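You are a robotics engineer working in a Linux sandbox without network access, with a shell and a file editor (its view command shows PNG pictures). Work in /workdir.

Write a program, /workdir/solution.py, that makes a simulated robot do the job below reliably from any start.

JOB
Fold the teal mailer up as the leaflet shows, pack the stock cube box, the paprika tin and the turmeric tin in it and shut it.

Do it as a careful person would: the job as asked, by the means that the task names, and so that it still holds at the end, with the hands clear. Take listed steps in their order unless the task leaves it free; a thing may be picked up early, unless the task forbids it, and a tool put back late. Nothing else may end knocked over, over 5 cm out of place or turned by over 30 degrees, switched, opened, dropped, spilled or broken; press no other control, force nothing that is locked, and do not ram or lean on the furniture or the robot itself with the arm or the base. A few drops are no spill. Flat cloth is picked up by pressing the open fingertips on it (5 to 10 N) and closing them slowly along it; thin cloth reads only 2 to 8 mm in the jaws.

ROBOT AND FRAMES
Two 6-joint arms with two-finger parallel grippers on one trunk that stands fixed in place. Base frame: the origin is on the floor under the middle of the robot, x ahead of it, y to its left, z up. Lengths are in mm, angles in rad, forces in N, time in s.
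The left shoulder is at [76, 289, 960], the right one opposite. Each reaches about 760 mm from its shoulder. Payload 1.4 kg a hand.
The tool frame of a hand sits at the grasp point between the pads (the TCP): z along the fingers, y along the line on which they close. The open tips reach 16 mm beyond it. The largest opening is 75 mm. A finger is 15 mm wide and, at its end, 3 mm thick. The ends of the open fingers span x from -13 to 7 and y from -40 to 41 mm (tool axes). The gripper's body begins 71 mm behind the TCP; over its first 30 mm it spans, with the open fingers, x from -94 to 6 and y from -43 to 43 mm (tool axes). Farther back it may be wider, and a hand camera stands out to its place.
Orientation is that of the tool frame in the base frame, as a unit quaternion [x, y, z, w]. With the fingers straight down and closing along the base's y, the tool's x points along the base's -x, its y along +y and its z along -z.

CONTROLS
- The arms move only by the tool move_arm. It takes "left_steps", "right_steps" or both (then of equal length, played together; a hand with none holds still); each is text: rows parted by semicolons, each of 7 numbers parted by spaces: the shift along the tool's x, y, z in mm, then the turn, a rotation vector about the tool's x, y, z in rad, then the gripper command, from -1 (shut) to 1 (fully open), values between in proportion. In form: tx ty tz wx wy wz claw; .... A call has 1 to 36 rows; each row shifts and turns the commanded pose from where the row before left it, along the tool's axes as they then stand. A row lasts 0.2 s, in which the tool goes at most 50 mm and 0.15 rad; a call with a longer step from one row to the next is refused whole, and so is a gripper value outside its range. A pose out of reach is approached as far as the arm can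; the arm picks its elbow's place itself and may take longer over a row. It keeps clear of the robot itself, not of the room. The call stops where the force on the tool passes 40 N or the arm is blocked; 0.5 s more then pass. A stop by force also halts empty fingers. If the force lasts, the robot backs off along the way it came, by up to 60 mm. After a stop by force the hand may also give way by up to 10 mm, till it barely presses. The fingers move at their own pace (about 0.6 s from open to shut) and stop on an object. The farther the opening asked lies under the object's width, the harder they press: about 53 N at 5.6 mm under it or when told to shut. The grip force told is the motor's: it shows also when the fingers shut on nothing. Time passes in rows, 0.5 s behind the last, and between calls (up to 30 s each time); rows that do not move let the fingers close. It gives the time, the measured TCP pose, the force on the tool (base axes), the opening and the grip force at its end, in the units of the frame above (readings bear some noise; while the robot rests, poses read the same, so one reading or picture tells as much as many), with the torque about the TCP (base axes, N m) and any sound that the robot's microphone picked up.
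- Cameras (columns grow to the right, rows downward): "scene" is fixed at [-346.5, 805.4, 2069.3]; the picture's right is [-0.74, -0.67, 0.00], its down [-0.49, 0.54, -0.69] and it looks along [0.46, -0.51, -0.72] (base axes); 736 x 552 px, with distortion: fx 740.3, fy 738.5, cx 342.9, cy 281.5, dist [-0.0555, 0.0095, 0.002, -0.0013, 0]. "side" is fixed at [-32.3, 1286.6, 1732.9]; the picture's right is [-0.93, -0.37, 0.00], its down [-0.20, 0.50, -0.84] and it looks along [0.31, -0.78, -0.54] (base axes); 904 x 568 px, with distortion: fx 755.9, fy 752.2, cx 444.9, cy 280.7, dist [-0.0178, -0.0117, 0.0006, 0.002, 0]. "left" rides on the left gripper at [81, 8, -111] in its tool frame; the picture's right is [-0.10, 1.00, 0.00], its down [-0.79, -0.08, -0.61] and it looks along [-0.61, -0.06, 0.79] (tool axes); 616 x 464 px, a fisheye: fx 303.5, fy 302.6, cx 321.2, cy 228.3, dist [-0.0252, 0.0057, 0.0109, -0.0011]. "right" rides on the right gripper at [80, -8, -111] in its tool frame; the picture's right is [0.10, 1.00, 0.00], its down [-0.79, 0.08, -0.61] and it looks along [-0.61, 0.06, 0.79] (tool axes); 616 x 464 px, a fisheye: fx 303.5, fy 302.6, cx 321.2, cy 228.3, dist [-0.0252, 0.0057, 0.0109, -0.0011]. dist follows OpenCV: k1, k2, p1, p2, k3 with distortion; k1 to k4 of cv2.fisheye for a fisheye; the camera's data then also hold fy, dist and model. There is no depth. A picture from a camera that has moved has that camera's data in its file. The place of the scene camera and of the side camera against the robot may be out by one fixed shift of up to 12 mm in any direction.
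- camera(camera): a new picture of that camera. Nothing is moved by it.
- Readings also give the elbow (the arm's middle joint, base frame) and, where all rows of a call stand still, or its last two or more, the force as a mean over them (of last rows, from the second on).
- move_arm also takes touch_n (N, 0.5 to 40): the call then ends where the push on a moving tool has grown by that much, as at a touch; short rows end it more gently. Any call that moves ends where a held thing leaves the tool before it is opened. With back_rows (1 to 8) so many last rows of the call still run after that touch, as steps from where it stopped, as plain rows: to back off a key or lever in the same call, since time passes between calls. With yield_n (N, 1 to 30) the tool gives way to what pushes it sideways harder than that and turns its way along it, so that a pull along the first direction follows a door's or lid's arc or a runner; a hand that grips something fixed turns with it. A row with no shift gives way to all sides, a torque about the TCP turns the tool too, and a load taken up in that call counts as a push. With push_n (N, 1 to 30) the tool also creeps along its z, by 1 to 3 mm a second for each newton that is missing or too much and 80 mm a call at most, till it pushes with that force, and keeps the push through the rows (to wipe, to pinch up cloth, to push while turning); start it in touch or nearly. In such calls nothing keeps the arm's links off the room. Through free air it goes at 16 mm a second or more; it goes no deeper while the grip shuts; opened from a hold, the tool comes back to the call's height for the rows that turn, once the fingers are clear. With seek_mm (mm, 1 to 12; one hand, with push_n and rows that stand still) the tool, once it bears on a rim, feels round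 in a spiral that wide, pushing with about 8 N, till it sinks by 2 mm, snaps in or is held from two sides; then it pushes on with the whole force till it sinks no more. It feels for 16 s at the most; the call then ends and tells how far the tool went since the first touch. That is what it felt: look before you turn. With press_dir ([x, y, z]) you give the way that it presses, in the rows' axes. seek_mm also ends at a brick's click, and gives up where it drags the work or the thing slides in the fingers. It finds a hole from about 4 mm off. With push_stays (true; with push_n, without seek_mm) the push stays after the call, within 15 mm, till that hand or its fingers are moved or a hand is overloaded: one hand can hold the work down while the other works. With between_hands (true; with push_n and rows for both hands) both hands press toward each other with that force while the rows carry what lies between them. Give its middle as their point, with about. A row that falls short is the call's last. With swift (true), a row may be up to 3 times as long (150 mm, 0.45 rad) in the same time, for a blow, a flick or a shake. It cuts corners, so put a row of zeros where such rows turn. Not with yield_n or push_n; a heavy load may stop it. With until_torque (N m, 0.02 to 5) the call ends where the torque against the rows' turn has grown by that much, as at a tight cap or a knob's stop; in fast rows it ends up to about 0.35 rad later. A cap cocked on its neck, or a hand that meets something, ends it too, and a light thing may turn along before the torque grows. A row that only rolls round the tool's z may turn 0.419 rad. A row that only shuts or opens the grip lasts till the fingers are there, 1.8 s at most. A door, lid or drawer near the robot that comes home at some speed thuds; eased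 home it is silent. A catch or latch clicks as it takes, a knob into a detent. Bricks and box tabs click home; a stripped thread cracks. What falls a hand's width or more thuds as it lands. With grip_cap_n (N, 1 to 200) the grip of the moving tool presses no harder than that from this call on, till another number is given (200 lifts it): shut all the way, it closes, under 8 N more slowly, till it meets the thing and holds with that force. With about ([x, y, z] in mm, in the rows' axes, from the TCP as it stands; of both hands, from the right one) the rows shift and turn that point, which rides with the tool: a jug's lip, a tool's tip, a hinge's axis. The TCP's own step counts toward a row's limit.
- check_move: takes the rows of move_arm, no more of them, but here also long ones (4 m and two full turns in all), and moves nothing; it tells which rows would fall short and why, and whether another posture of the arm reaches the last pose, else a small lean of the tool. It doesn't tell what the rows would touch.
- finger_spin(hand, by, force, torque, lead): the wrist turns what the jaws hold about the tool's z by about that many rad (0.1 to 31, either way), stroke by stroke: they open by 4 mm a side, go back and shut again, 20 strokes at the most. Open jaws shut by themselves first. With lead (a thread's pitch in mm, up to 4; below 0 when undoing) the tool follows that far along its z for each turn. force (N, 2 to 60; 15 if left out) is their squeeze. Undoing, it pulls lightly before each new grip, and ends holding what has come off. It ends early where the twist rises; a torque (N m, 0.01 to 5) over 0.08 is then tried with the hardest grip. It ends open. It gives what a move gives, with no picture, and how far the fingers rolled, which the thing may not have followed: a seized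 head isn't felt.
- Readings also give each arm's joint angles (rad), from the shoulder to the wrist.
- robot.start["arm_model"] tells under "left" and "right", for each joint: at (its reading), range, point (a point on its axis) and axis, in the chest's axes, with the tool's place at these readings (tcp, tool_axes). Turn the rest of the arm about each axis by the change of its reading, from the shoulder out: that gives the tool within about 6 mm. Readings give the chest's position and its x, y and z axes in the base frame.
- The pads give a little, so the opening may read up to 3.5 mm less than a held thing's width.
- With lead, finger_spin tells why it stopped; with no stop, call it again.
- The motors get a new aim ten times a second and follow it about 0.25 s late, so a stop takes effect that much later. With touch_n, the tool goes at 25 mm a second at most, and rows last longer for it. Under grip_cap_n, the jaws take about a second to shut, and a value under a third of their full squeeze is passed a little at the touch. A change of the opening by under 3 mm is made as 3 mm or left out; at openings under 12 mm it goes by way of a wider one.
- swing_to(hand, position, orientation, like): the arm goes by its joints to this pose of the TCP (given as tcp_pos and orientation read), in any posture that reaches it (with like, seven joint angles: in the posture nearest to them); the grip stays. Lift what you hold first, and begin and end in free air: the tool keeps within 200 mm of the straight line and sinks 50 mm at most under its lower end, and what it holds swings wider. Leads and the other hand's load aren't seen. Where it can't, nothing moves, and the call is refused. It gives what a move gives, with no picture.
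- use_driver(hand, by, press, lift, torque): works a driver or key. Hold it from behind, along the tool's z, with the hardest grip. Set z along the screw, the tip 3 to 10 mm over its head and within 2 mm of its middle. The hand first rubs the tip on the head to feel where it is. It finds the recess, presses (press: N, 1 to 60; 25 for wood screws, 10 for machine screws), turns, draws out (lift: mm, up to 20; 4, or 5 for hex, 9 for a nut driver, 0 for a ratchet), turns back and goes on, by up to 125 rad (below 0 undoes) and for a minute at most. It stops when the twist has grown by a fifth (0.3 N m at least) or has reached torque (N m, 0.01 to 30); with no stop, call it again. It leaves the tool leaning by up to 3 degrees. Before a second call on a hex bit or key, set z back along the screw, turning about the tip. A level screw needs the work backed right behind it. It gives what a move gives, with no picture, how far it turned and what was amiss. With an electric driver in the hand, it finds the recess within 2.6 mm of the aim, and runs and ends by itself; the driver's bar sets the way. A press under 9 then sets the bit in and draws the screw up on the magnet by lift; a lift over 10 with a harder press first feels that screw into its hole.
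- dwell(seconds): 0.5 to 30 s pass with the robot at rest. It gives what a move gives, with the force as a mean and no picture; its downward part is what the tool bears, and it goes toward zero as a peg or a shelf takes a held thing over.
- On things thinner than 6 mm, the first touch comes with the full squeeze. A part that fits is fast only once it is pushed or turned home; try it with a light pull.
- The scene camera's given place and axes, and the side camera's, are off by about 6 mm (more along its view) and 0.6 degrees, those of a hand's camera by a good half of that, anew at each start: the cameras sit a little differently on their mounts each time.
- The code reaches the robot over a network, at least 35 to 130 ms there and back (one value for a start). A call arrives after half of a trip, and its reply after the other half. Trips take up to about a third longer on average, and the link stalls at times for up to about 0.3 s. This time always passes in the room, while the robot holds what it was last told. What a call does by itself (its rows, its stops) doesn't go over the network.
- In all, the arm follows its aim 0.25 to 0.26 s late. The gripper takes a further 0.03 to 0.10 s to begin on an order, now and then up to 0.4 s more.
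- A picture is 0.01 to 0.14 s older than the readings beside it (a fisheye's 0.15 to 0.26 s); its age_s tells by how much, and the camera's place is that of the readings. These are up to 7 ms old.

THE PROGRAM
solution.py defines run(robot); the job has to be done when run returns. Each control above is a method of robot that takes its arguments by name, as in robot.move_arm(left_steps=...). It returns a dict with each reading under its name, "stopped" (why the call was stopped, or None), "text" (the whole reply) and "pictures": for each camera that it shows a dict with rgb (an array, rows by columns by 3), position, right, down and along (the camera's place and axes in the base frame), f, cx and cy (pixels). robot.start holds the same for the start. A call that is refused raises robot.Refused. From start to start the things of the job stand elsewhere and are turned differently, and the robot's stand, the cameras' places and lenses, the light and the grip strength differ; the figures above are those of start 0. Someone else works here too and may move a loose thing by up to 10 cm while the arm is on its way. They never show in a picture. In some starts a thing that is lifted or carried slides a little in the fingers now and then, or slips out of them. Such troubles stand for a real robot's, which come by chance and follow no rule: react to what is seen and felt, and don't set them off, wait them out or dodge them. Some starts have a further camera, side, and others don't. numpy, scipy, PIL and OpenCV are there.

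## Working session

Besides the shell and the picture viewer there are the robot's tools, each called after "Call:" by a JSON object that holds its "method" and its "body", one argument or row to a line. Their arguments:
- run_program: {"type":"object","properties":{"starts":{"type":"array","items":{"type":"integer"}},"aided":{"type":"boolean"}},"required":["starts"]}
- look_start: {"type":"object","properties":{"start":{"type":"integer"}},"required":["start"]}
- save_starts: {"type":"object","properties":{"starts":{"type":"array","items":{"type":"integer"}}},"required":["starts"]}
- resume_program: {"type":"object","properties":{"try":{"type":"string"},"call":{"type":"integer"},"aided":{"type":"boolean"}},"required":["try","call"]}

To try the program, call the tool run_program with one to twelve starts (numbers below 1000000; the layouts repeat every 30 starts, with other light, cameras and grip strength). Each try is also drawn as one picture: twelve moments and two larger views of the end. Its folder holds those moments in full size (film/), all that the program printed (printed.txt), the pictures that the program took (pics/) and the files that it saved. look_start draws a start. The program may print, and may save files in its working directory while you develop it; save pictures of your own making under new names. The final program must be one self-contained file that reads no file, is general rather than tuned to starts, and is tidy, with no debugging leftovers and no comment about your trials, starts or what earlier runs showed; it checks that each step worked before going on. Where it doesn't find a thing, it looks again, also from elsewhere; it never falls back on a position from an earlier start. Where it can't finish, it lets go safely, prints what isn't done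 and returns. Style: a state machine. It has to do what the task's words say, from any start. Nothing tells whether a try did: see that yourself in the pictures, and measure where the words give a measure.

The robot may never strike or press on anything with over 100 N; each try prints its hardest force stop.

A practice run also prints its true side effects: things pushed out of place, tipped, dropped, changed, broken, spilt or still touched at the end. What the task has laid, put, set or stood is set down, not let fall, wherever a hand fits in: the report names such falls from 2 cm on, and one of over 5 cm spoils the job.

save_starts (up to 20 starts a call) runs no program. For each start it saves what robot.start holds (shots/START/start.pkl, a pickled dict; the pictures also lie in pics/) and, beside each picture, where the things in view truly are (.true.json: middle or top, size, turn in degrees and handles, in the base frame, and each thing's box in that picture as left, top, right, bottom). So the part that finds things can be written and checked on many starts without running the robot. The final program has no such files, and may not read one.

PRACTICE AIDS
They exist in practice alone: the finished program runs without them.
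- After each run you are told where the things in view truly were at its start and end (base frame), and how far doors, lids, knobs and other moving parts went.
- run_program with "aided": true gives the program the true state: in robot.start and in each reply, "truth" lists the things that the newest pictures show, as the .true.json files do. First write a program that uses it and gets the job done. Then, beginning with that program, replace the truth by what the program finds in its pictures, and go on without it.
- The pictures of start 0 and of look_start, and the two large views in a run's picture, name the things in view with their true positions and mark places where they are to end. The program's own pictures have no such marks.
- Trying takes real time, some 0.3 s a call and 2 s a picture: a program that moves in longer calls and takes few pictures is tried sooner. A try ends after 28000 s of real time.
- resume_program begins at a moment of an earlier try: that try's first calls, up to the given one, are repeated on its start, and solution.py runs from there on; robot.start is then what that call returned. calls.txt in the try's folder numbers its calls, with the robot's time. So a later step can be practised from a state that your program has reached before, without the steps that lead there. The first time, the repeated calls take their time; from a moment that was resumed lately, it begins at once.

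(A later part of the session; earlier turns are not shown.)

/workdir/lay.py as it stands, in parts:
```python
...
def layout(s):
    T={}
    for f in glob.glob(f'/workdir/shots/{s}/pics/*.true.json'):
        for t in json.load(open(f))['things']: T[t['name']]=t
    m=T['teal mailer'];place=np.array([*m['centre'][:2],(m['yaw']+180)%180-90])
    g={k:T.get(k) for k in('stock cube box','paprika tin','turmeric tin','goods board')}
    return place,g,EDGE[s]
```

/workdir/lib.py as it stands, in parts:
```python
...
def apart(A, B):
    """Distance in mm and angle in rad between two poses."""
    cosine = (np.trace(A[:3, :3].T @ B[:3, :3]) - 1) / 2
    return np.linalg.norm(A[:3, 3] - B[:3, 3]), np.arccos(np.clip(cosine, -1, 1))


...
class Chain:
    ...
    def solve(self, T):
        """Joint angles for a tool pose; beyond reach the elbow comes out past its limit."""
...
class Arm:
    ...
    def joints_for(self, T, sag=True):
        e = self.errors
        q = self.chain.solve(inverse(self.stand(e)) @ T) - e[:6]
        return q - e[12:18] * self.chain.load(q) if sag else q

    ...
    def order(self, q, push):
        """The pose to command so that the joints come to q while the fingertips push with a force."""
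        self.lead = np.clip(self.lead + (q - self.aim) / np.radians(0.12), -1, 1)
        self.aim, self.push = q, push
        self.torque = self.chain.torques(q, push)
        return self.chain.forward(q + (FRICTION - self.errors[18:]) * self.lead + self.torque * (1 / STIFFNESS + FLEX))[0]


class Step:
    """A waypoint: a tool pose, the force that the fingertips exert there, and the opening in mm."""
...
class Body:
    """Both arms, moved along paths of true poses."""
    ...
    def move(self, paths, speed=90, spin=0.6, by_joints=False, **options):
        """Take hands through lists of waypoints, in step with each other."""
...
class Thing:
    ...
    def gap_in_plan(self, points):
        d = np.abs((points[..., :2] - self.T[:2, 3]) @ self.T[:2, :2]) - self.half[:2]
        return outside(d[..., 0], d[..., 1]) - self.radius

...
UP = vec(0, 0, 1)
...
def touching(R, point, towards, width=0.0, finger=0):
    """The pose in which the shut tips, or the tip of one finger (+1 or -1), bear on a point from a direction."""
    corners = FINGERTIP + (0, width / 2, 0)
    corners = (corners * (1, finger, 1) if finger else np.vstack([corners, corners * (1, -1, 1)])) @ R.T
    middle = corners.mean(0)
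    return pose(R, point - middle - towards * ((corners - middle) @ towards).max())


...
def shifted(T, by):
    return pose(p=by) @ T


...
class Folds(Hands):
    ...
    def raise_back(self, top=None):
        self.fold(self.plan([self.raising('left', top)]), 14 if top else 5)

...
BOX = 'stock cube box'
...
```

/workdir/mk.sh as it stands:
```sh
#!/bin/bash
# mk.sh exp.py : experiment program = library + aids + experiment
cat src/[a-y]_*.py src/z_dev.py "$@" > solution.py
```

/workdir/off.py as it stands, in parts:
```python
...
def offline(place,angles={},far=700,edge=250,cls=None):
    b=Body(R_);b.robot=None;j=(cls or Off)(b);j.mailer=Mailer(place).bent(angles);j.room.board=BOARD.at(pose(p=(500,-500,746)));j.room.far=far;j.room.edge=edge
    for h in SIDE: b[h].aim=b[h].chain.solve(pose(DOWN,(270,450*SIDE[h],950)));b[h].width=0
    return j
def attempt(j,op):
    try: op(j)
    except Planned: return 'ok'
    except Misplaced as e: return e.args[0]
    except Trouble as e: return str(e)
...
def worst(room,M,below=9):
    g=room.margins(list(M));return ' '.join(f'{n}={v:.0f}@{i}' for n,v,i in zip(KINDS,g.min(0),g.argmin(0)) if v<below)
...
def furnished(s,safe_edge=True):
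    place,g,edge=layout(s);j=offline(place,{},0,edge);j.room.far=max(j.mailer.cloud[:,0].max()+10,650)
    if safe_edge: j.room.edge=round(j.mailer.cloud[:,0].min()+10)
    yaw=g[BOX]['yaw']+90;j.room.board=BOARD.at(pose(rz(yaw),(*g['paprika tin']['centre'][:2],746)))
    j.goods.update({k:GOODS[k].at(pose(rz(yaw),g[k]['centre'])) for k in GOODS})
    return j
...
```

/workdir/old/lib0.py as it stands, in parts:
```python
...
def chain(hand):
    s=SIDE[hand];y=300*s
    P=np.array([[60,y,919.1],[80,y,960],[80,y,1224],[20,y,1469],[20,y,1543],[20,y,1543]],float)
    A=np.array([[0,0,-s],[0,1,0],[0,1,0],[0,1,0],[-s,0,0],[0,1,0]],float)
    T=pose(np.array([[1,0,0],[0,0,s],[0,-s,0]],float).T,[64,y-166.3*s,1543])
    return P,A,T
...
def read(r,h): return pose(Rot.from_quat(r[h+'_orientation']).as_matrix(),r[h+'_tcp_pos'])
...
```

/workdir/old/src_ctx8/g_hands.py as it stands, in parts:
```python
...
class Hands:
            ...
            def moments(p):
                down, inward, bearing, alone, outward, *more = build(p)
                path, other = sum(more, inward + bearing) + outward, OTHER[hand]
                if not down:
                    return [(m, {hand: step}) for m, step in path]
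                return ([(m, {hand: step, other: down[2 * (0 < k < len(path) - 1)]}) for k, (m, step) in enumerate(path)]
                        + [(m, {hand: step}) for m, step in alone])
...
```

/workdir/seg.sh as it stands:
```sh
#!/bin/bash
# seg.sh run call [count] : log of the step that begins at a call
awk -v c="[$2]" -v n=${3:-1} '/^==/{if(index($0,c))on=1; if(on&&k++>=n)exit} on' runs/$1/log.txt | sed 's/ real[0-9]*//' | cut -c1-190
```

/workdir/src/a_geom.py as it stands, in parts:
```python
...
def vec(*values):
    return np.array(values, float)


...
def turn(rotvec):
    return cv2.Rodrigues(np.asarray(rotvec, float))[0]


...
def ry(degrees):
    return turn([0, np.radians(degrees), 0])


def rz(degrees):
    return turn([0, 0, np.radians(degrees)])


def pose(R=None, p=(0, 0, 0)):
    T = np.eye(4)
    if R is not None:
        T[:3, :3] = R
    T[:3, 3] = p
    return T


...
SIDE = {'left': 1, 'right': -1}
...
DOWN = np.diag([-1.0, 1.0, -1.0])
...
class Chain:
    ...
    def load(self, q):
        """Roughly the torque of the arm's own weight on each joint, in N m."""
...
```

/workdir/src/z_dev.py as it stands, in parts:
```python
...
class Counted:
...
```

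```bash
cd /workdir; cat lay.py; python3 - <<'E'
exec(open('lay.py').read()) if False else None
exec(open('off.py').read())
for s in range(30):
    place,g,edge=layout(s)
    j=furnished(s)
    print(s,np.round(place),'edge',edge,'assumed',j.room.edge,'far',round(j.room.far),'board',np.round(g['paprika tin']['centre'][:2]),round(g[BOX]['yaw']+90),'gap',round(j.room.board.gap_in_plan(j.mailer.cloud).min()))
E
```

```text
import json,glob,numpy as np
EDGE=[292,267,302,295,362,285,271,292,222,362,355,250,250,173,285,295,348,310,215,243,197,348,145,355,222,295,197,267,173,267]
def layout(s):
    T={}
    for f in glob.glob(f'/workdir/shots/{s}/pics/*.true.json'):
        for t in json.load(open(f))['things']: T[t['name']]=t
    m=T['teal mailer'];place=np.array([*m['centre'][:2],(m['yaw']+180)%180-90])
    g={k:T.get(k) for k in('stock cube box','paprika tin','turmeric tin','goods board')}
    return place,g,EDGE[s]
0 [433. 108. -13.] edge 292 assumed 305 far 733 board [ 516. -275.] 18 gap 107
1 [408. 227.  -9.] edge 267 assumed 288 far 707 board [ 588. -135.] 180 gap 82
2 [439. 197.  10.] edge 302 assumed 317 far 739 board [ 511. -159.] 158 gap 29
3 [451. 131. -23.] edge 295 assumed 308 far 746 board [ 556. -186.] 20 gap 33
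4 [502. 274.  -5.] edge 362 assumed 387 far 799 board [548. -81.] 11 gap 72
5 [444. 105. -37.] edge 285 assumed 280 far 722 board [ 484. -303.] 172 gap 119
6 [412.  79.   9.] edge 271 assumed 292 far 711 board [ 490. -328.] 15 gap 130
7 [440.  37.  22.] edge 292 assumed 299 far 736 board [ 464. -285.] -22 gap 35
8 [376. 186.  -9.] edge 222 assumed 256 far 675 board [ 400. -204.] 92 gap 31
9 [472. 160.   6.] edge 362 assumed 356 far 770 board [ 633. -137.] 183 gap 26
10 [447. 109. -11.] edge 355 assumed 323 far 747 board [ 490. -297.] -90 gap 46
11 [364.  84.  -6.] edge 250 assumed 248 far 662 board [ 603. -277.] 19 gap 139
12 [429. 129. -30.] edge 250 assumed 278 far 717 board [ 467. -217.] 10 gap 50
13 [337. 221. -25.] edge 173 assumed 192 far 650 board [511. -61.] 10 gap 18
14 [479. 175. -40.] edge 285 assumed 308 far 751 board [ 493. -195.] 12 gap 52
15 [459. 252.   0.] edge 295 assumed 352 far 752 board [ 621. -110.] 37 gap 100
16 [491. 245.   2.] edge 348 assumed 381 far 786 board [576. -98.] -11 gap 38
17 [449.   5.   4.] edge 310 assumed 336 far 746 board [ 590. -317.] 36 gap 70
18 [374. 206. -15.] edge 215 assumed 243 far 674 board [ 381. -178.] 75 gap 15
19 [397. 197.  17.] edge 243 assumed 263 far 696 board [ 426. -200.] 264 gap 34
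20 [403. 194.  47.] edge 197 assumed 217 far 658 board [ 520. -188.] 39 gap 86
21 [476. 171. -39.] edge 348 assumed 307 far 750 board [ 539. -150.] 171 gap 26
22 [338. 110. -40.] edge 145 assumed 167 far 650 board [ 393. -302.] 107 gap 28
23 [450. 177. -15.] edge 355 assumed 319 far 750 board [ 597. -229.] 22 gap 138
24 [378.  61. -17.] edge 222 assumed 244 far 677 board [ 437. -281.] -14 gap 36
25 [436.  65.  -3.] edge 295 assumed 324 far 732 board [ 499. -260.] -20 gap 6
26 [318. -35.  -6.] edge 197 assumed 202 far 650 board [ 468. -310.] 213 gap 16
27 [413. 109. -24.] edge 267 assumed 269 far 707 board [ 596. -198.] 43 gap 4
28 [333. 170.   5.] edge 173 assumed 218 far 650 board [ 507. -114.] 89 gap 9
29 [464. 185.  -8.] edge 267 assumed 345 far 763 board [ 451. -213.] 185 gap 110
```

```bash
cd /workdir; ./seg.sh 088_start44 57 3; ./seg.sh 088_start44 251 4
```

```text
== lift the left wing [57] t93
  plan 8255.7 m-65.5 73 72 -64 -21 16 -16 16 38 63 -28 -39
  plan there 0.9 m3.3 53 70 -16 -1 46 14 4 27 95 -47 -12 410 95 0
  plan 0.3 m8.2 -57 -9 28 -4 67 -62 -8 23 -6 67
  confirmed 0.80 [-0.4 1 0.2]
  lag [-13.7 -2.1] [-3.5 -11.6] M(472,164,-38)
  lag [-12.5 1.1] [-4.5 -9 ] M(459,146,-33)
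  lag [-12.6 1.3] [-4.4 -6.5] M(445,129,-27)
  lag [-13.9 0 ] [-3.6 -6.4] M(432,114,-22)
  lag [-12.9 -0.2] [-3.7 -6.4] M(431,114,-22)
  lag [-13.1 -0.1] [-3.7 -6.3]
  calibrated [423.9 107.4 -22 ] [2 1 3 5 3 5 4 4 4 6 3 2 3 2 1 2 3 2 3 2] M(431,114,742,-22)
  judged 0.79 after 1
  SEEN (423.3,107.7,-22.0) F=-1 lid=1 flap=-2 eRF=1 eRB=1 tR=-1 iR=2 wL=-1 wR=-1 ERR(-1,1,-0) 
== lift the left wing [126] t226
  plan 662.0 m-33.2 64 71 -43 -11 40 6 8 40 95 -45 -27
  plan there 0.9 m2.9 53 70 -17 -1 46 14 4 27 96 -47 -13 407 98 -0
  plan 0.1 m11.8 -51 -9 23 -5 66 -53 -7 24 -4 66
  confirmed 0.80 [0.4 0.5 0 ]
  lag [-11.5 0.1] [1.8 -5 ] M(431,114,-22)
  lag [-11.4 1.2] [1.3 -6.4] M(431,112,-21)
  lag [-11.7 1.6] [-0.2 -4.8] M(429,109,-19)
  lag [-12.2 0.9] [0.5 -5.4] M(428,108,-18)
  lag [-12.2 1 ] [-2.8 -0.6]
  lag [-12.2 1 ] [-3 0]
  judged 0.79 after 1
  SEEN (419.8,101.5,-18.6) B=-1 lid=2 flap=-2 eLF=1 eLB=1 eRB=1 oL=-1 oR=-1 tL=2 iR=3 wL=-1 wR=-1 ERR(-1,0,-0) 
== lift the left wing [146] t260
  plan 373.5 m-32.3 62 71 -38 -10 43 9 3 38 96 -46 -24
  TROUBLE there is no room for the hands
  judged 0.79 after 1
  SEEN (420.3,101.2,-18.5) F=-1 B=-1 lid=2 flap=-2 eRF=1 oL=-1 oR=-1 tL=2 iR=2 wL=-2 wR=-1 ERR(-1,-0,-0) 
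== raise the back wall [251] t449
  plan 45.0 m-3.1 57 70 -30 -4 48 17 5 30 100 -47 -17
  plan there 1.6 m1.9 53 70 -19 -1 46 14 4 26 96 -47 -13 418 96 -1
  plan 0.1 m10.5 -56 -8 24 -5 67 -55 -9 23 -5 67
  confirmed 0.82 [0.7 0.4 0 ]
  lag [-1.1 0.5] [2.3 -1 ] M(424,108,-8)
  lag [-2.4 0.8] [0.2 1.7] M(425,106,-8)
  lag [-1.6 1.1] [1 1.9] M(426,105,-7)
  lag [-3.4 0.3] [-2.7 5.8] M(426,104,-7)
  lag [-2.6 0.8] [-3 5.7]
  lag [-1.7 0.6] [-0.4 4.3]
  judged 0.79 after 1
  SEEN (416.8,98.1,-7.0) flap=-1 eRF=1 eRB=1 tL=1 tR=1 iL=-1 iR=1 wL=19 wR=-1 ERR(-2,1,-0) 
== raise the back wall [271] t481
  plan 22.2 m-1.0 56 70 -27 -3 47 15 3 30 98 -47 -16
  plan there 1.7 m1.5 53 70 -20 -1 46 14 4 25 96 -47 -13 418 97 -1
  plan 0.2 m10.4 -57 -8 24 -5 67 -56 -9 24 -5 67
  confirmed 0.82 [0.6 0.5 0 ]
  lag [-3.2 0.2] [-3.6 5.8] M(426,103,-7)
  lag [-3.8 0.3] [0.2 4.4]
  lag [-4.5 -0.6] [3.6 2.1]
  lag [-6.3 -0.2] [3.6 0.7]
  lag [-6.4 0.6] [-1.5 0.4] M(425,103,-7)
  lag [-3.9 0.8] [-4.9 1 ] M(424,103,-6)
  judged 0.80 after 1
  SEEN (415.6,97.7,-6.7) oR=-1 tL=1 tR=1 iR=1 wL=19 wR=-1 ERR(-1,1,-0) 
== raise the back wall [291] t513
  plan 18.1 m0.5 55 70 -27 -3 46 15 4 29 99 -47 -15
  confirmed 0.77 [1.9 1.2 -0.3] wL=18
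  enter h7.2 table 6.8 off[-1 2 12] F-3
  enter h5.4 table 6.8 off[0 1 10] F-2
  enter h5.7 table 6.8 off[0 7 11] F-2 wL=19
  1.0 lag[3 12 -5] P[0 -2 0] H13 s1 M(425,102,-8) wL=23
  2.0 lag[4 10 -5] P[0 -2 -1] H14 s2
  3.0 lag[2 2 1] P[1 -2 -1] H14 s2
  4.0 lag[1 4 -9] P[1 -2 1] H16 s1
  5.0 lag[1 2 -6] P[0 -1 0] H15 s2
  6.0 lag[1 2 -7] P[0 -1 -0] H15 s2
  7.0 lag[1 1 -6] P[0 -1 -0] H15 s2
  8.0 lag[0 -3 -8] P[0 1 0] H16 s2
  9.0 lag[3 -3 -1] P[-1 0 -1] H14 s1
  10.0 lag[6 -2 2] P[-2 0 -2] H14 s2
  11.0 lag[6 -3 3] P[-1 0 -3] H16 s2
  held
  judged 0.75 after 1 M(426,102,-8)
  SEEN (416.6,96.9,-8.1) F=-1 B=-1 lid=1 flap=-1 eRF=1 eLB=1 oL=-1 oR=-2 tL=1 tR=2 iR=2 wL=24 ERR(-2,1,0) 
== raise the back wall [323] t579
  plan 31.3 m-2.3 57 69 -28 -4 46 15 3 27 96 -48 -17
  plan there 1.6 m2.0 53 70 -19 -1 46 14 4 26 96 -47 -13 418 96 -1
  plan 0.1 m10.8 -55 -8 23 -4 67 -55 -8 24 -5 67
  confirmed 0.82 [0.8 0.8 0.1]
  lag [-2 1] [0.5 1.1]
  lag [-3.7 0.6] [-2.9 5.5] M(426,102,-7)
  lag [-5.9 1.2] [0.5 3.4]
  lag [-4.8 0.6] [-0.5 2 ] M(425,102,-7)
  lag [-2.3 1 ] [-1.2 1.6] M(423,102,-7)
  lag [-2.1 0.9] [-0.4 0.8]
  judged 0.80 after 1
  SEEN (414.5,96.5,-7.3) lid=1 flap=-1 eRF=1 eRB=1 tL=1 tR=1 iR=1 wL=24 wR=-1 ERR(-1,1,-0) 
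```

```bash
cd /workdir; ./seg.sh 088_start34 203 1;./seg.sh 088_start34 239 1; ./seg.sh 088_start46 169 1; ./seg.sh 088_start50 57 1; ./seg.sh 088_start50 153 1;  sed -n '1,3p' runs/088_start34/calls.txt | cut -c1-300; grep -n "^ *2\(0[3-9]\|1[0-9]\)" runs/088_start34/calls.txt | cut -c1-250
```

```text
== raise the back wall [203] t383
  plan 7.3 m1.4 53 71 -24 -4 46 14 1 25 102 -50 -15
  confirmed 0.80 [1 0.7 -0.3] wL=17
  TROUBLE stopped in row 5 (right hand): the arm was blocked (hand on something outside); the commanded pose is now the measured one M(428,204,742,5)
  judged 0.80 after 1 M(427,203,6)
  SEEN (425.4,204.4,6.3) F=-1 B=-1 lid=1 eLB=-1 eRB=-1 oL=-1 oR=-2 tL=1 tR=2 iL=1 iR=1 wL=18 ERR(1,-1,-0) 
== raise the back wall [239] t460
  plan 7.2 m1.3 53 71 -24 -1 46 17 0 27 102 -49 -16
  confirmed 0.81 [0.3 0.9 -0.3]
  enter h0.1 table -1.1 off[3 1 -3] F-2 M(429,204,6)
  enter h-0.1 table -1.1 off[0 0 -3] F-2 wL=18
  enter h1.3 table -1.1 off[0 0 -2] F-2 wL=19
  TROUBLE stopped in row 2 (right hand): the arm was blocked (hand on something outside); the commanded pose is now the measured one M(430,203,743,4,t1) wL=26
  TROUBLE right hand out of reach, approached as far as the arm can: row 19 (row 19: joint 4 at its end (1 is at the shoulder); short by 5.0 mm and 0.017 rad) M(425,198,5)
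  judged 0.80 after 1
  SEEN (423.0,200.1,5.5) F=-1 eLF=1 eRB=-1 oL=-1 oR=-1 tR=2 iL=1 iR=-1 wL=24 wR=-1 ERR(0,-0,-0) 
== raise the back wall [169] t333
  plan 5.1 m1.4 52 71 -23 -3 46 14 3 27 96 -48 -20
  confirmed 0.79 [0.4 2.9 -0.1] wL=18
  TROUBLE stopped in row 2 (right hand): the arm was blocked; the commanded pose is now the measured one
  TROUBLE right hand out of reach, approached as far as the arm can: row 18 (row 18: the arm can't take that pose from this posture; short by 5.0 mm and 0.017 rad) M(423,224,742,9)
  judged 0.78 after 1
  SEEN (417.1,227.7,9.5) lid=1 oL=-1 oR=-1 tL=3 iL=-1 iR=1 wL=19 ERR(0,-0,-0) 
== lift the left wing [57] t91
  plan 2.0 m2.4 53 70 -15 -1 47 14 3 27 101 -51 -14
  plan there 2.3 m2.4 53 70 -16 -2 46 14 4 26 94 -45 -13 364 165 -1
  plan 13.2 m-4.6 -57 -9 22 -5 66 -59 -11 25 -6 66
  plan 20.9 m-4.6 -49 -4 22 -5 66 -75 -12 23 -6 67
  plan 8.6 m-2.2 -60 -8 20 -5 66 -52 -17 31 -7 67
  confirmed 0.78 [-0.1 -1 -0.1]
  lag [0.1 1 ] [-6.3 -6.3]
  lag [1.3 1.1] [-11.9 -11.2]
  lag [1.6 1.5] [-11.2 -10.6] M(402,193,47)
  lag [1.3 1.7] [-12.5 -10.3] M(402,192,46)
  lag [1.7 1.8] [-12.5 -10.2]
  lag [2.2 1.8] [-12.5 -10.2]
  judged 0.79 after 1
  SEEN (395.1,194.5,45.9) eLF=-2 eRF=1 tL=-2 tR=-1 iL=1 iR=3 wL=-1 wR=1 ERR(1,1,0) 
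== raise the back wall [153] t246
  plan 1.7 m3.5 53 70 -15 -1 46 14 2 26 103 -50 -16
  confirmed 0.80 [-1.1 1.3 -0.2] wL=10
  enter h1.2 table -2.9 off[-1 -1 -4] F-4 M(398,191,43)
  enter h1.9 table -2.9 off[0 0 -3] F-2 wL=11
  enter h0.6 table -2.9 off[0 4 -4] F0 M(399,191,43) wL=16
  TROUBLE stopped in row 2 (right hand): the arm was blocked; the commanded pose is now the measured one M(400,189,743,39,t1) wL=18
  TROUBLE right hand out of reach, approached as far as the arm can: row 21 (row 21: the arm can't take that pose from this posture; short by 12.0 mm and 0.052 rad) M(400,188,742,39)
  judged 0.78 after 1
  SEEN (393.3,189.2,39.1) lid=1 eLF=-2 eRF=2 eLB=-1 oL=-1 tL=-1 tR=-1 iL=1 iR=3 wL=15 wR=1 ERR(1,-0,0) 
1 2.4 s move_arm
2 2.5 s camera
3 2.7 s camera
203:203 383.8 s camera
204:204 394.8 s move_arm
205:205 398.6 s move_arm
206:206 398.7 s camera
207:207 398.8 s camera
208:208 398.9 s camera
209:209 399.0 s camera
210:210 401.5 s move_arm
211:211 403.6 s move_arm
212:212 406.2 s move_arm
213:213 408.8 s move_arm
214:214 413.1 s move_arm
215:215 418.3 s move_arm
216:216 418.4 s camera
217:217 418.4 s camera
218:218 418.6 s camera
219:219 418.6 s camera
```

```bash
cd /workdir; grep -h "was blocked" runs/*/log.txt runs/*/printed.txt 2>/dev/null | sed 's/M(.*//; s/row [0-9]*/row/' | sort | uniq -c | sort -rn | head; grep -l "was blocked" runs/*/log.txt runs/*/printed.txt | tr '\n' ' '
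```

```text
      8   TROUBLE stopped in row (right hand): the arm was blocked (hand on something outside); the commanded pose is now the measured one 
      2   TROUBLE stopped in row (right hand): the arm was blocked; the commanded pose is now the measured one 
      2   TROUBLE stopped in row (left hand): the arm was blocked (hand on something outside); the commanded pose is now the measured one 
      1 stopped in row (right hand): the arm was blocked (arm near the robot's body); the commanded pose is now the measured one
      1 TROUBLE a hand met something: stopped in row (right hand): the arm was blocked; the commanded pose is now the measured one
      1 TROUBLE a hand met something: stopped in row (right hand): the arm was blocked (hand on something outside); the commanded pose is now the measured one
      1   TROUBLE stopped in row (right hand): the arm was blocked; the commanded pose is now the measured one
      1   TROUBLE stopped in row (right hand): the arm was blocked (hand on something outside); the commanded pose is now the measured one wL=23
      1   TROUBLE stopped in row (right hand): the arm was blocked (hand on something outside); the commanded pose is now the measured one wL=18
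      1   TROUBLE stopped in row (right hand): the arm was blocked (hand on something outside); the commanded pose is now the measured one
runs/085_start14/log.txt runs/085_start20/log.txt runs/088_start34/log.txt runs/088_start46/log.txt runs/088_start50/log.txt runs/088_start52/log.txt runs/046_start11/printed.txt runs/047_start11/printed.txt runs/070_start11/printed.txt 
```

```bash
cd /workdir; cat src/[a-y]_*.py > lib.py; cat > /tmp/d1.py <<'E'
exec(open('/workdir/off.py').read())
for place in [(420,60,0),(420,130,0),(425,204,6),(417,227,9),(393,189,39)]:
    j=offline(place,{'left wing':18},800,250);j.may_move=False
    attempt(j,lambda j:j.raise_back())
    m,st=j.moments[3];s=st['right'];a=j.body['right'];q=a.joints_for(s.T)
    T=a.order(q,s.push);print(place,apart(T,s.T),np.round(q,2),np.round(a.chain.solve(T),2),a.torque, worst(j.room,j.moments))
E
python3 /tmp/d1.py
```

```text
   plan 0.9 m2.6 53 70 -16 -1 46 14 4 26 96 -47 -12
(420, 60, 0) (np.float64(88.66442859185322), np.float64(0.2046418291700488)) [ 1.1  1.   1.6 -0.1  2.1 -0.8] [ 1.1  1.1  1.6 -0.1  2.  -0.8] [ 0.   7.1  4.   1.5 -1.4  0.5] l:table=6@2 l:card=3@20
   plan 3.8 m1.5 52 71 -23 -4 46 13 4 26 96 -47 -13
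(420, 130, 0) (np.float64(102.25868636515301), np.float64(0.21684919064911168)) [ 1.1  1.2  1.1  0.2  2.2 -0.8] [ 1.1  1.3  1.2  0.2  2.1 -0.7] [ 0.   7.8  4.4  1.4 -1.4  0.5] l:joint=6@0 l:table=7@2 l:card=2@20
   plan 9.7 m1.2 53 71 -25 -2 46 15 3 26 98 -48 -15
(425, 204, 6) (np.float64(120.76678522864259), np.float64(0.2382205639272198)) [ 1.2  1.4  0.6  0.3  2.1 -0.8] [ 1.2  1.6  0.7  0.4  2.  -0.8] [ 0.   8.7  5.   1.6 -1.3  0.5] l:joint=3@0 l:table=6@2 l:card=1@20
   plan 5.5 m1.3 52 71 -23 -3 47 14 3 27 96 -48 -19
(417, 227, 9) (np.float64(125.94036947065305), np.float64(0.24620292292092813)) [ 1.2  1.4  0.6  0.3  2.1 -0.8] [ 1.2  1.6  0.7  0.3  2.  -0.8] [ 0.   8.9  5.3  1.9 -1.2  0.5] l:joint=5@0 l:table=7@2 l:card=1@20 r:card=8@16
   plan 1.7 m3.0 53 70 -15 -1 47 14 2 27 101 -50 -18
(393, 189, 39) (np.float64(117.92692636301052), np.float64(0.2582876074419327)) [ 1.1  1.   1.7 -0.5  1.6 -1.4] [ 1.1  1.1  1.7 -0.4  1.6 -1.3] [ 0.   8.2  5.   2.7 -0.5  0.5] l:table=6@2 l:card=3@20 r:card=4@16
```

View /workdir/shots/4/pics/000_scene.png

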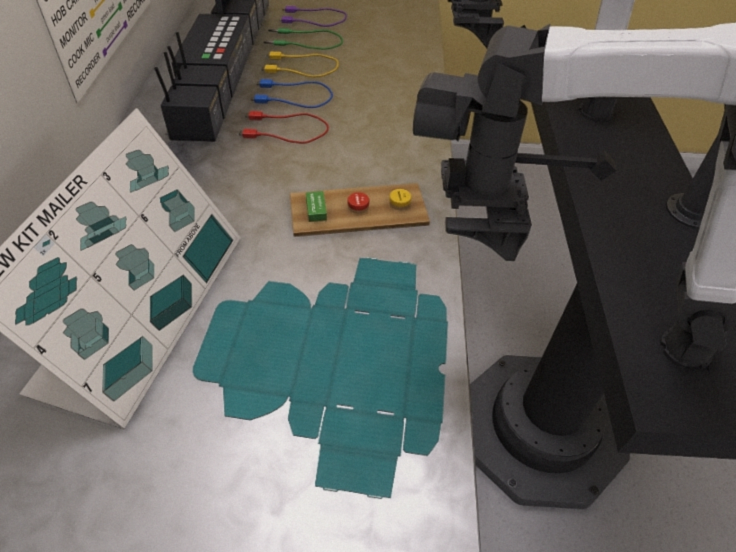

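```bash
cd /workdir; ./seg.sh 088_start56 198 4 | grep -v "judged\|confirmed"; ./seg.sh 088_start32 227 1| grep -v "judged\|confirmed"
```

```text
== set the back wall [198] t390
  plan 1.2 m5.8 54 70 -15 -2 45 14 5 25 95 -45 -13
  1.0 lag[5 7 3] P[-3 -2 1] H16 s1 B=82 wL=26
  2.0 lag[5 3 0] P[-4 1 1] H14 s0 B=95 wL=25
  3.0 lag[0 2 -2] P[-4 1 -0] H15 s1 B=104
  4.0 lag[5 -1 4] P[-4 1 -2] H15 s0 B=122
  5.0 lag[5 2 1] P[-4 1 -2] H15 s1 B=132 wL=23
  6.0 lag[1 1 -2] P[-2 1 -4] H15 s1 B=134 lid=-3 wL=18
  let go B=138 eLB=-4 lid=-7 wL=19
  1.0 lag[0 4 -5] P[-1 0 -13] H-2 s0 B=143 eLB=-12
  2.0 lag[-5 3 -12] P[-1 0 -17] H-1 s0 B=146 eLB=-19
  2.0 lag[-4 4 -11] P[-2 1 -18] H-1 s0 B=148 eLB=-24
  2.0 lag[-3 4 -10] P[-2 1 -19] H-2 s0 B=149 eLB=-28
  2.0 lag[-2 3 -9] P[-2 1 -20] H-2 s0 B=150 eLB=-33
  2.0 lag[-2 4 -8] P[-2 2 -21] H-1 s0 B=152 eLB=-38 eRB=-38
  2.0 lag[0 3 -6] P[-2 2 -21] H-2 s0 B=154 eLB=-45 eRB=-45
  2.0 lag[1 2 -4] P[-2 2 -21] H-2 s0 B=156 eLB=-54 eRB=-54
  held M(419,41,-12) eLB=-55 eRB=-58
  1.0 lag[6 2 3] P[0 0 -4] H-1 s0 B=152 eLB=-52 eRB=-53
  1.9 lag[-1 -1 5] P[1 0 -3] H-2 s0 M(407,44,742,-7) B=123 eLB=-30 eRB=-32
  2.9 lag[-1 -1 4] P[0 0 -2] H0 s0 M(399,45,-5) B=95
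  3.0 lag[-1 -1 6] P[0 0 -1] H-2 s0 B=94
  back M(398,45,-5)
  SEEN (401.7,51.5,-3.8) F=30 B=94 eLF=-1 eRF=-1 eLB=-29 eRB=-30 oL=-3 oR=-3 tL=2 tR=2 iL=3 iR=1 wL=20 ERR(4,-1,-0) 
== set the front wall [236] t480
  plan 46.5 m-11.9 81 -37 -8 -34 -44 32 13 49 -109 -10 46
  plan there 6.0 m0.9 -68 -45 20 -33 41 -25 13 51 102 -5 -44 457 40 -2
  plan 0.0 m19.8 25 15
  took w2.3
  carried M(449,34,747,-3,t4) B=89
  SEEN (452.8,40.9,-1.9) F=30 B=91 flap=2 eLB=-29 eRB=-31 oL=-2 oR=-2 tL=1 tR=2 iL=3 iR=1 wL=19 ERR(-0,-2,-0) 
== set the front wall [250] t540
  plan 4.6 m1.3 -68 -45 20 -32 41 -23 15 52 100 -6 -42
  1.0 lag[1 2 0] P[1 0 1] H17 s0 F=33
  2.0 lag[-6 0 -3] P[3 0 3] H13 s1 M(452,35,-4) F=50
  3.0 lag[-4 -7 -0] P[5 0 3] H14 s5 M(462,38,-8) F=56
  4.0 lag[1 -9 6] P[5 -1 2] H14 s7 M(468,40,-11) F=62
  5.0 lag[1 -6 6] P[6 -2 1] H15 s8 M(470,41,-12) F=74
  6.0 lag[1 1 1] P[6 -2 0] H14 s9 M(472,41,-14) F=89
  7.0 lag[-1 1 0] P[6 -2 -2] H15 s9 F=102
  8.0 lag[10 -4 15] P[6 -1 -5] H16 s10 M(473,41,-14) F=108
  9.0 lag[19 -21 32] P[8 -2 -9] H14 s11 M(488,40,-21) F=86 B=89
  10.0 lag[23 -20 25] P[9 -3 -12] H13 s13 M(492,40,-23)
  10.0 lag[22 -21 24] P[9 -3 -12] H14 s12 F=87
  held
  SEEN (498.1,47.4,-22.8) F=55 B=89 flap=2 eRF=-1 eLB=-29 eRB=-32 oL=-2 oR=-3 tL=1 tR=4 iL=3 iR=1 wL=19 wR=-1 ERR(1,-2,-1) 
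== set the front wall [277] t598
  plan 3.1 m5.3 -71 -47 23 -32 41 -29 16 48 100 -3 -43
  1.0 lag[-2 2 -3] P[1 0 1] H15 s0 M(497,41,-24) F=59
  2.0 lag[-12 1 -10] P[4 0 1] H15 s2 M(501,42,-26) F=80
  3.0 lag[-4 -1 -2] P[4 0 -0] H16 s3 M(502,42,-26) F=85
  4.0 lag[3 -1 4] P[4 0 -1] H13 s3 F=91
  5.0 lag[7 0 7] P[4 0 -3] H16 s3 M(504,42,-27) F=102
  5.9 lag[11 0 10] P[5 0 -4] H14 s4 M(506,42,-28) F=111
  6.7 lag[9 1 11] P[7 0 -7] H15 s4 F=134
  7.7 lag[10 -1 3] P[8 0 -13] H15 s6 M(511,41,-29) F=142 eLF=-13 eRF=-13
  8.0 lag[11 -1 3] P[9 0 -14] H15 s6 F=146 eLF=-24 eRF=-24
  8.0 lag[9 -1 3] P[10 0 -14] H15 s6 F=148 eLF=-31 eRF=-31
  held M(512,41,-29) F=158 eLF=-69 eRF=-69
  SEEN (515.0,51.0,-28.4) F=93 B=88 flap=2 eLF=-38 eRF=-38 eLB=-29 eRB=-32 oL=-2 oR=-1 tL=1 tR=2 iL=3 iR=1 wL=20 wR=-2 ERR(-2,1,0) 
== set the back wall [227] t439
  plan 1.3 m6.5 54 70 -18 -1 46 16 5 26 95 -45 -13
  1.0 lag[4 6 2] P[-3 -2 1] H15 s1 B=83
  2.0 lag[5 3 -0] P[-4 1 1] H14 s1 B=95
  3.0 lag[3 0 2] P[-4 1 -0] H15 s0 B=107
  4.0 lag[4 -1 3] P[-4 1 -1] H14 s0 M(359,125,-10) B=121
  5.0 lag[7 0 1] P[-3 1 -2] H15 s0 B=132 wL=31
  6.0 lag[3 2 -2] P[-2 0 -3] H14 s0 B=135 lid=-2 wL=25
  let go M(358,125,-10) B=137 eLB=-4 lid=-5 wL=28
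  1.0 lag[0 0 -6] P[-1 0 -13] H1 s0 B=143 eLB=-11
  1.9 lag[-3 1 -13] P[-1 0 -17] H1 s0 B=145 eLB=-18
  2.0 lag[-2 0 -12] P[-1 0 -18] H2 s0 B=148 eLB=-24
  2.0 lag[-1 1 -11] P[-2 0 -20] H0 s0 B=149 eLB=-28
  2.0 lag[-1 1 -11] P[-2 0 -21] H0 s0 B=150 eLB=-32
  2.0 lag[0 2 -9] P[-2 0 -21] H0 s0 B=151 eLB=-38 eRB=-38
  2.0 lag[1 1 -8] P[-2 1 -22] H0 s0 B=153 eLB=-44 eRB=-44
  2.0 lag[2 1 -6] P[-1 1 -22] H1 s0 B=156 eLB=-52 eRB=-52
  held M(357,125,-10) B=155 eLB=-53 eRB=-56
  1.0 lag[6 0 0] P[0 0 -4] H0 s0 B=150 eLB=-45 eRB=-46
  2.0 lag[0 0 4] P[0 0 -3] H1 s0 M(342,128,742,-5) B=115 eLB=-29 eRB=-31
  3.0 lag[0 -1 4] P[0 0 -2] H1 s0 M(336,128,-2) B=94
  back
  SEEN (345.8,125.4,-2.8) F=25 B=93 eLF=1 eLB=-28 eRB=-30 oL=-1 oR=-1 tL=1 tR=-1 iL=1 iR=3 wL=29 wR=1 ERR(3,-1,-0) 
```

```bash
cd /workdir; ./seg.sh 088_start52 312 2 | grep -v "judged\|confirmed"; ./seg.sh 088_start37 215 2 | grep -v "judged\|confirmed"; ./seg.sh 088_start37 73 1 | grep -v "judged\|confirmed"; ./seg.sh 088_start32 93 1 | grep -v "judged\|confirmed"; ./seg.sh 088_start39 114 1 | grep -v "judged\|confirmed"
```

```text
== set the front wall [312] t649
  plan 4.5 m1.5 -80 -46 23 -34 43 -18 16 52 96 -7 -42
  1.0 lag[2 1 1] P[1 0 1] H14 s1
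  2.0 lag[-4 -5 -4] P[3 0 4] H14 s3 M(461,83,-11) F=48
  3.0 lag[0 -7 -0] P[5 -1 3] H12 s6 M(468,85,-15) F=55
  4.0 lag[3 -2 2] P[6 -1 2] H15 s10 M(477,86,-19) F=60 B=90
  5.0 lag[-20 3 -23] P[6 -1 1] H15 s11 M(481,86,-21) F=31
  6.0 lag[2 -6 4] P[3 -1 -3] H14 s9
  7.0 lag[3 -2 7] P[3 -1 -4] H14 s10
  8.0 lag[8 -6 10] P[3 -2 -5] H15 s10
  9.0 lag[6 -9 18] P[6 -2 -9] H16 s10
  10.0 lag[7 -8 19] P[7 -3 -12] H15 s10
  held
  SEEN (485.0,82.7,-21.0) F=31 B=89 lid=1 flap=2 eRF=-1 eLB=-29 eRB=-31 tL=-2 tR=-2 iL=1 iR=3 wL=21 wR=1 ERR(-0,-0,-0) 
== set the front wall [340] t708
  plan 3.4 m3.5 -61 -46 17 -30 43 -21 15 54 99 -4 -43
  1.0 lag[4 -1 1] P[1 0 1] H14 s1 M(483,86,-21)
  2.0 lag[-3 -1 -5] P[3 0 4] H14 s2 M(485,87,742,-22) F=51
  3.0 lag[-1 -5 -2] P[5 0 3] H13 s6 M(495,88,744,-26,t2) F=56 oR=2
  4.0 lag[-5 0 -9] P[6 -1 1] H15 s8 M(501,88,-29) F=31
  5.0 lag[-14 -2 -12] P[5 -1 -1] H15 s8
  6.0 lag[2 -2 3] P[3 -1 -3] H15 s8
  7.0 lag[4 -2 7] P[2 -1 -4] H15 s8
  8.0 lag[4 0 10] P[3 -1 -5] H14 s9
  9.0 lag[6 -3 20] P[5 -1 -9] H12 s13
  10.0 lag[5 -4 19] P[6 -1 -12] H14 s17
  held
  SEEN (502.3,82.8,-29.7) F=31 B=88 flap=3 eLF=1 eRF=-1 eLB=-23 eRB=-31 oL=-1 tL=-2 tR=-1 iL=2 iR=3 wL=21 wR=1 ERR(-0,0,-0) eLB:-23/-29
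== set the front wall [215] t450
  plan 5.1 m2.5 -81 -44 17 -29 45 -20 15 56 101 -5 -44
  1.0 lag[0 1 -3] P[1 0 1] H15 s1
  2.0 lag[-5 1 -6] P[3 0 3] H16 s0 M(455,50,12) F=45
  3.0 lag[-7 -5 0] P[5 0 3] H12 s7 M(462,56,743,7,t1) F=53
  4.0 lag[-1 -12 7] P[5 0 2] H16 s8 M(468,59,742,4) F=56
  5.0 lag[1 -13 9] P[5 -2 2] H16 s10 M(472,62,742,1) F=64
  5.9 lag[0 -9 7] P[6 -3 1] H15 s13 M(476,62,0) F=75
  6.9 lag[4 -7 6] P[6 -4 -1] H13 s13 M(478,63,-1) F=86
  7.9 lag[2 1 3] P[7 -4 -3] H14 s15 F=104
  8.9 lag[0 2 5] P[8 -3 -9] H15 s14 F=128
  9.9 lag[1 4 -2] P[7 -3 -14] H14 s13 F=140 eLF=-10 eRF=-10
  10.0 lag[1 4 -1] P[7 -2 -15] H16 s13 F=144 eLF=-19 eRF=-19
  held M(479,63,-1) F=146 eLF=-28 eRF=-28
  SEEN (475.8,62.1,-1.4) F=86 B=90 flap=2 eLF=-12 eRF=-13 eLB=-28 eRB=-30 oL=-1 oR=-1 tR=1 iL=1 iR=2 wL=29 wR=1 ERR(1,-1,0) 
== set the front wall [244] t520
  plan 4.3 m3.2 -96 -47 23 -38 39 -22 17 50 89 -7 -43
  1.0 lag[-5 -1 -1] P[1 0 0] H17 s1 F=90
  2.0 lag[-5 -6 -1] P[4 0 -1] H16 s1 F=105
  3.0 lag[-2 -5 4] P[4 -1 -3] H15 s1 F=118
  4.0 lag[-1 -5 7] P[4 -1 -5] H15 s1 F=135
  5.0 lag[3 -3 4] P[5 -2 -9] H16 s1 F=146 eLF=-24 eRF=-24
  6.0 lag[-1 -5 -3] P[5 -2 -14] H14 s4 M(489,62,-3) F=152 B=88 eLF=-44 eRF=-44
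  held F=155 eLF=-56 eRF=-60
  SEEN (486.2,61.3,-3.1) F=92 B=88 flap=3 eLF=-30 eRF=-33 eLB=-27 eRB=-29 oL=-1 oR=-1 tL=1 tR=1 iL=2 iR=2 wL=30 ERR(-1,-2,-0) 
== raise the back wall [73] t121
  plan 1.2 m3.4 52 70 -15 -1 46 14 4 21 96 -49 -8
  enter h1.8 table -0.4 off[-1 0 -1] F-2 M(445,43,23)
  enter h2.4 table -0.4 off[2 1 0] F2
  enter h-0.3 table -0.4 off[0 4 -3] F3 M(446,43,22) wL=13
  1.0 lag[-1 -6 1] P[0 -2 0] H13 s2 M(446,43,20) wL=23
  1.9 lag[-1 2 0] P[0 -4 0] H13 s2 M(445,41,15) wL=29
  2.9 lag[0 -1 4] P[0 -2 2] H16 s3 M(445,41,14) B=6 lid=2 wL=31
  3.9 lag[0 -2 6] P[-1 -2 3] H12 s4 B=16 lid=5 wL=38
  4.8 lag[-3 -2 4] P[-2 -2 4] H16 s3 M(446,40,13) B=31 lid=6 wL=41
  5.8 lag[11 10 -5] P[-4 -3 3] H16 s4 B=9 lid=-2 wL=38
  6.8 lag[14 7 -5] P[-3 -1 2] H14 s4 B=10
  7.8 lag[6 0 -2] P[-2 1 1] H15 s5
  8.8 lag[8 1 2] P[-2 1 0] H15 s5
  9.8 lag[10 1 4] P[-2 1 -0] H14 s5
  10.8 lag[8 -2 6] P[-1 1 -1] H16 s5
  11.0 lag[3 -2 4] P[-1 1 -1] H16 s5
  held
  SEEN (442.7,39.5,13.3) F=1 B=12 lid=-2 eRF=1 eRB=2 oR=1 tL=1 iL=1 iR=1 wL=39 wR=1 ERR(1,-1,0) 
== raise the back wall [93] t157
  plan 1.1 m2.2 53 70 -18 -1 46 15 4 27 96 -47 -13
  enter h-0.5 table -1.8 off[-1 -1 -4] F-2 M(395,192,7)
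  enter h1.3 table -1.8 off[0 -1 -3] F-4
  enter h-0.2 table -1.8 off[0 4 -4] F-1 wL=16
  1.0 lag[0 -1 3] P[0 -2 0] H13 s1 M(395,192,4) wL=26
  2.0 lag[-3 -2 0] P[0 -4 0] H15 s2 M(394,191,0) wL=36
  3.0 lag[-2 2 0] P[-1 -2 2] H13 s3 B=6 lid=2 wL=40
  4.0 lag[-3 -1 6] P[-2 -2 3] H16 s3 B=16 lid=6 wL=38
  4.9 lag[-6 -3 4] P[-3 -2 3] H15 s3 B=30 wL=40
  5.8 lag[-11 -10 1] P[-4 -2 2] H16 s3 M(395,191,0) B=44 wL=42
  6.6 lag[11 13 5] P[-6 -4 1] H14 s3 M(395,190,-1) B=11 wL=37
  7.6 lag[11 11 5] P[-4 0 0] H15 s3
  8.6 lag[7 0 8] P[-4 2 -0] H16 s4
  9.6 lag[7 -3 6] P[-4 1 -0] H16 s3
  10.6 lag[7 -2 5] P[-3 1 -1] H16 s3
  11.0 lag[7 -2 6] P[-2 0 -1] H13 s3
  held
  SEEN (404.2,186.7,-1.7) F=1 B=12 lid=-2 eRF=-1 oL=-1 tL=1 tR=-1 iL=1 iR=1 wL=38 wR=1 ERR(-1,-1,-0) 
== raise the back wall [114] t207
  plan 19.1 m1.0 55 71 -26 -1 48 19 3 24 101 -46 -18
  enter h-1.8 table 1.0 off[-2 -1 -3] F-3 M(462,144,5)
  enter h0.3 table 1.0 off[-3 0 -1] F-3
  enter h-0.2 table 1.0 off[-3 2 -1] F0 wL=20
  1.0 lag[1 -2 1] P[0 -2 0] H15 s1 M(463,144,4) wL=36
  2.0 lag[-2 -1 -1] P[0 -4 0] H14 s1 M(462,143,1) wL=48
  3.0 lag[-1 -2 3] P[0 -2 2] H15 s2 M(463,143,0) B=7 lid=2 wL=44
  4.0 lag[-1 -5 4] P[-2 -2 3] H16 s2 B=21 lid=6 wL=43
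  5.0 lag[-2 -7 3] P[-3 -3 3] H15 s4 M(464,142,-2) B=37 wL=44
  6.0 lag[-5 -8 2] P[-4 -4 2] H15 s5 M(464,140,-3) B=52 wL=52
  6.9 lag[18 23 2] P[-5 -5 1] H14 s5 B=15 wL=43
  7.9 lag[11 9 -1] P[-3 0 1] H15 s5
  8.9 lag[4 -5 6] P[-2 2 0] H15 s6
  9.9 lag[7 -1 5] P[-3 1 -0] H14 s5
  10.9 lag[6 -3 6] P[-2 1 -1] H15 s6
  11.0 lag[4 -2 4] P[-2 0 -1] H15 s6
  held
  SEEN (458.3,132.1,-4.8) F=1 B=15 lid=-1 flap=1 eRF=-1 eRB=1 oL=-1 tL=3 iR=2 wL=44 wR=1 ERR(-2,-0,-0) 
```

```bash
cd /workdir; python3 - <<'E'
import pickle
st=pickle.load(open('shots/11/start.pkl','rb'))
for j in st['arm_model']['right']['joints'] if 'joints' in st['arm_model']['right'] else []: print(j)
print(st['arm_model']['right'].keys())
E
cat > g1.py <<'E'
def run(robot):
    robot=Counted(robot);b=Body(robot)
    b.move({h:[Step(pose(DOWN,(270,400*s,950)),width=0.0)] for h,s in SIDE.items()},speed=200,by_joints=True)
    a=b['right']
    for p,R in (((420,0),rz(45)@ry(-20)@DOWN),((420,200),rz(60)@ry(-35)@DOWN),((400,-80),rz(90)@ry(-10)@DOWN),((420,100),turn(np.radians([13,-47,0]))@rz(96)@DOWN)):
        T=touching(R,vec(*p,743),-UP)
        try:
            b.move({'right':[Step(shifted(T,80*UP))]*2},speed=200,by_joints=True)
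            b.move({'right':[Step(shifted(T,4*UP)),Step(T,-12*UP,speed=25)]})
            for f in np.arange(13,30,1.0):
                last=(f,np.round(apart(a.sent,a.read),3),np.round(a.chain.solve(a.sent)-a.q,3).tolist(),a.force)
                b.move({'right':[Step(T,-f*UP)]})
        except Trouble as e: print(p,str(e)[:90])
        print('  last ok',last[0]-1,last[1].tolist(),last[2],last[3])
        b.move({'right':[Step(shifted(a.now,80*UP))]})
E
./mk.sh g1.py
```

```text
dict_keys(['at', 'range', 'point', 'axis', 'slides', 'tcp', 'tool_axes'])
```

Call:
{"method": "run_program", "body": {
  "starts": [11],
  "aided": true
}}

```text
start 11: the program ran to its end; ended at 82 s after 73 calls; force stops 0; side effects: none; picture: runs/089_start11/film.png
truly, at the start (base frame, mm): teal mailer middle [364.0, 84.0, 741.0], turned -96.0 degrees; stock cube box middle [683.0, -249.0, 762.0], turned -71.0 degrees; teal mailer inside top [368.0, 84.0, 743.0], turned -96.0 degrees; paprika tin middle [603.0, -277.0, 762.0], turned -71.0 degrees; turmeric tin middle [523.0, -305.0, 762.0], turned -71.0 degrees; teal mailer front wall middle [277.0, 93.0, 741.0], turned to 0.0 degrees (shut 90.0, open 0.0); teal mailer right front ear middle [265.0, -27.0, 741.0], turned to -0.0 degrees (shut 90.0, open 0.0); teal mailer right outer wall middle [351.0, -43.0, 741.0], turned to -0.0 degrees (shut 90.0, open 0.0); teal mailer right wall top middle [347.0, -75.0, 741.0], turned to 0.0 degrees (shut 90.0, open 0.0); teal mailer right inner wall middle [344.0, -107.0, 741.0], turned to 0.0 degrees (shut 90.0, open 0.0); teal mailer left front ear middle [290.0, 214.0, 741.0], turned to -0.0 degrees (shut 90.0, open 0.0); teal mailer back wall middle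 [452.0, 75.0, 741.0], turned to -0.0 degrees (shut 90.0, open 0.0); teal mailer right back ear middle [437.0, -45.0, 741.0], turned to 0.0 degrees (shut 90.0, open 0.0); teal mailer left outer wall middle [377.0, 211.0, 741.0], turned to -0.0 degrees (shut 90.0, open 0.0); teal mailer left wall top middle [381.0, 243.0, 741.0], turned to 0.0 degrees (shut 90.0, open 0.0); teal mailer left back ear middle [463.0, 195.0, 741.0], turned to 0.0 degrees (shut 90.0, open 0.0)
truly, at the end (base frame, mm): teal mailer middle [341.0, 59.0, 742.0], turned -98.0 degrees; stock cube box middle [683.0, -249.0, 762.0], turned -71.0 degrees; teal mailer inside top [345.0, 59.0, 743.0], turned -98.0 degrees; paprika tin middle [603.0, -277.0, 762.0], turned -71.0 degrees; turmeric tin middle [523.0, -305.0, 762.0], turned -71.0 degrees; teal mailer back wall middle [428.0, 46.0, 742.0], turned to -0.1 degrees (shut 90.0, open 0.0); teal mailer left back ear middle [444.0, 166.0, 742.0], turned to 0.6 degrees (shut 90.0, open 0.0); teal mailer left outer wall middle [359.0, 185.0, 742.0], turned to 0.6 degrees (shut 90.0, open 0.0); teal mailer lid middle [513.0, 34.0, 742.0], turned to 0.1 degrees (shut 90.0, open 0.0); teal mailer left wall top middle [364.0, 217.0, 742.0], turned to 0.3 degrees (shut 90.0, open 0.0); teal mailer left lid wing middle [530.0, 141.0, 742.0], turned to 0.5 degrees (shut 90.0, open 0.0); teal mailer front wall middle [254.0, 72.0, 741.0], turned to 0.0 degrees (shut 90.0, open 0.0); teal mailer right back ear middle [409.0, -73.0, 742.0], turned to 0.1 degrees (shut 90.0, open 0.0); teal mailer right outer wall middle [322.0, -67.0, 742.0], turned to 0.1 degrees (shut 90.0, open 0.0); teal mailer left front ear middle [272.0, 192.0, 742.0], turned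 to 0.6 degrees (shut 90.0, open 0.0); teal mailer left inner wall middle [368.0, 249.0, 743.0], turned to 0.1 degrees (shut 90.0, open 0.0)
truly, parts that move: teal mailer front wall turns from 90 (shut) to 0 (open) degrees: 0 at the start, 0 to 0 on the way, 0 at the end; teal mailer right front ear turns from 90 (shut) to 0 (open) degrees: -0 at the start, -0 to -0 on the way, 0 at the end; teal mailer right outer wall turns from 90 (shut) to 0 (open) degrees: -0 at the start, -0.1 to 0.4 on the way, 0.1 at the end; teal mailer right wall top turns from 90 (shut) to 0 (open) degrees: 0 at the start, -1.1 to 0 on the way, -0.6 at the end; teal mailer right inner wall turns from 90 (shut) to 0 (open) degrees: 0 at the start, 0 to 1.4 on the way, 0.5 at the end; teal mailer left front ear turns from 90 (shut) to 0 (open) degrees: -0 at the start, -0 to 0.6 on the way, 0.6 at the end; teal mailer back wall turns from 90 (shut) to 0 (open) degrees: -0 at the start, -0.1 to 0.1 on the way, -0.1 at the end; teal mailer right back ear turns from 90 (shut) to 0 (open) degrees: 0 at the start, 0 to 0.1 on the way, 0.1 at the end
  last ok 28.0 [117.102, 0.28] [-0.001, 0.166, 0.085, 0.03, 0.004, -0.002] [-4.2 -2.8 32.1]
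(420, 200) stopped in row 1 (right hand): the arm was blocked (hand on something outside); the comman
  last ok 20.0 [152.6, 0.321] [0.003, 0.177, 0.082, 0.063, 0.017, -0.002] [-3.4 -6.7 27. ]
  last ok 28.0 [81.786, 0.185] [-0.005, 0.142, 0.067, -0.026, -0.029, -0.003] [ 1.2  2.3 29.4]
  last ok 28.0 [157.827, 0.449] [-0.02, 0.17, 0.055, 0.165, -0.276, 0.078] [-5.8 -3.  29.7]
```

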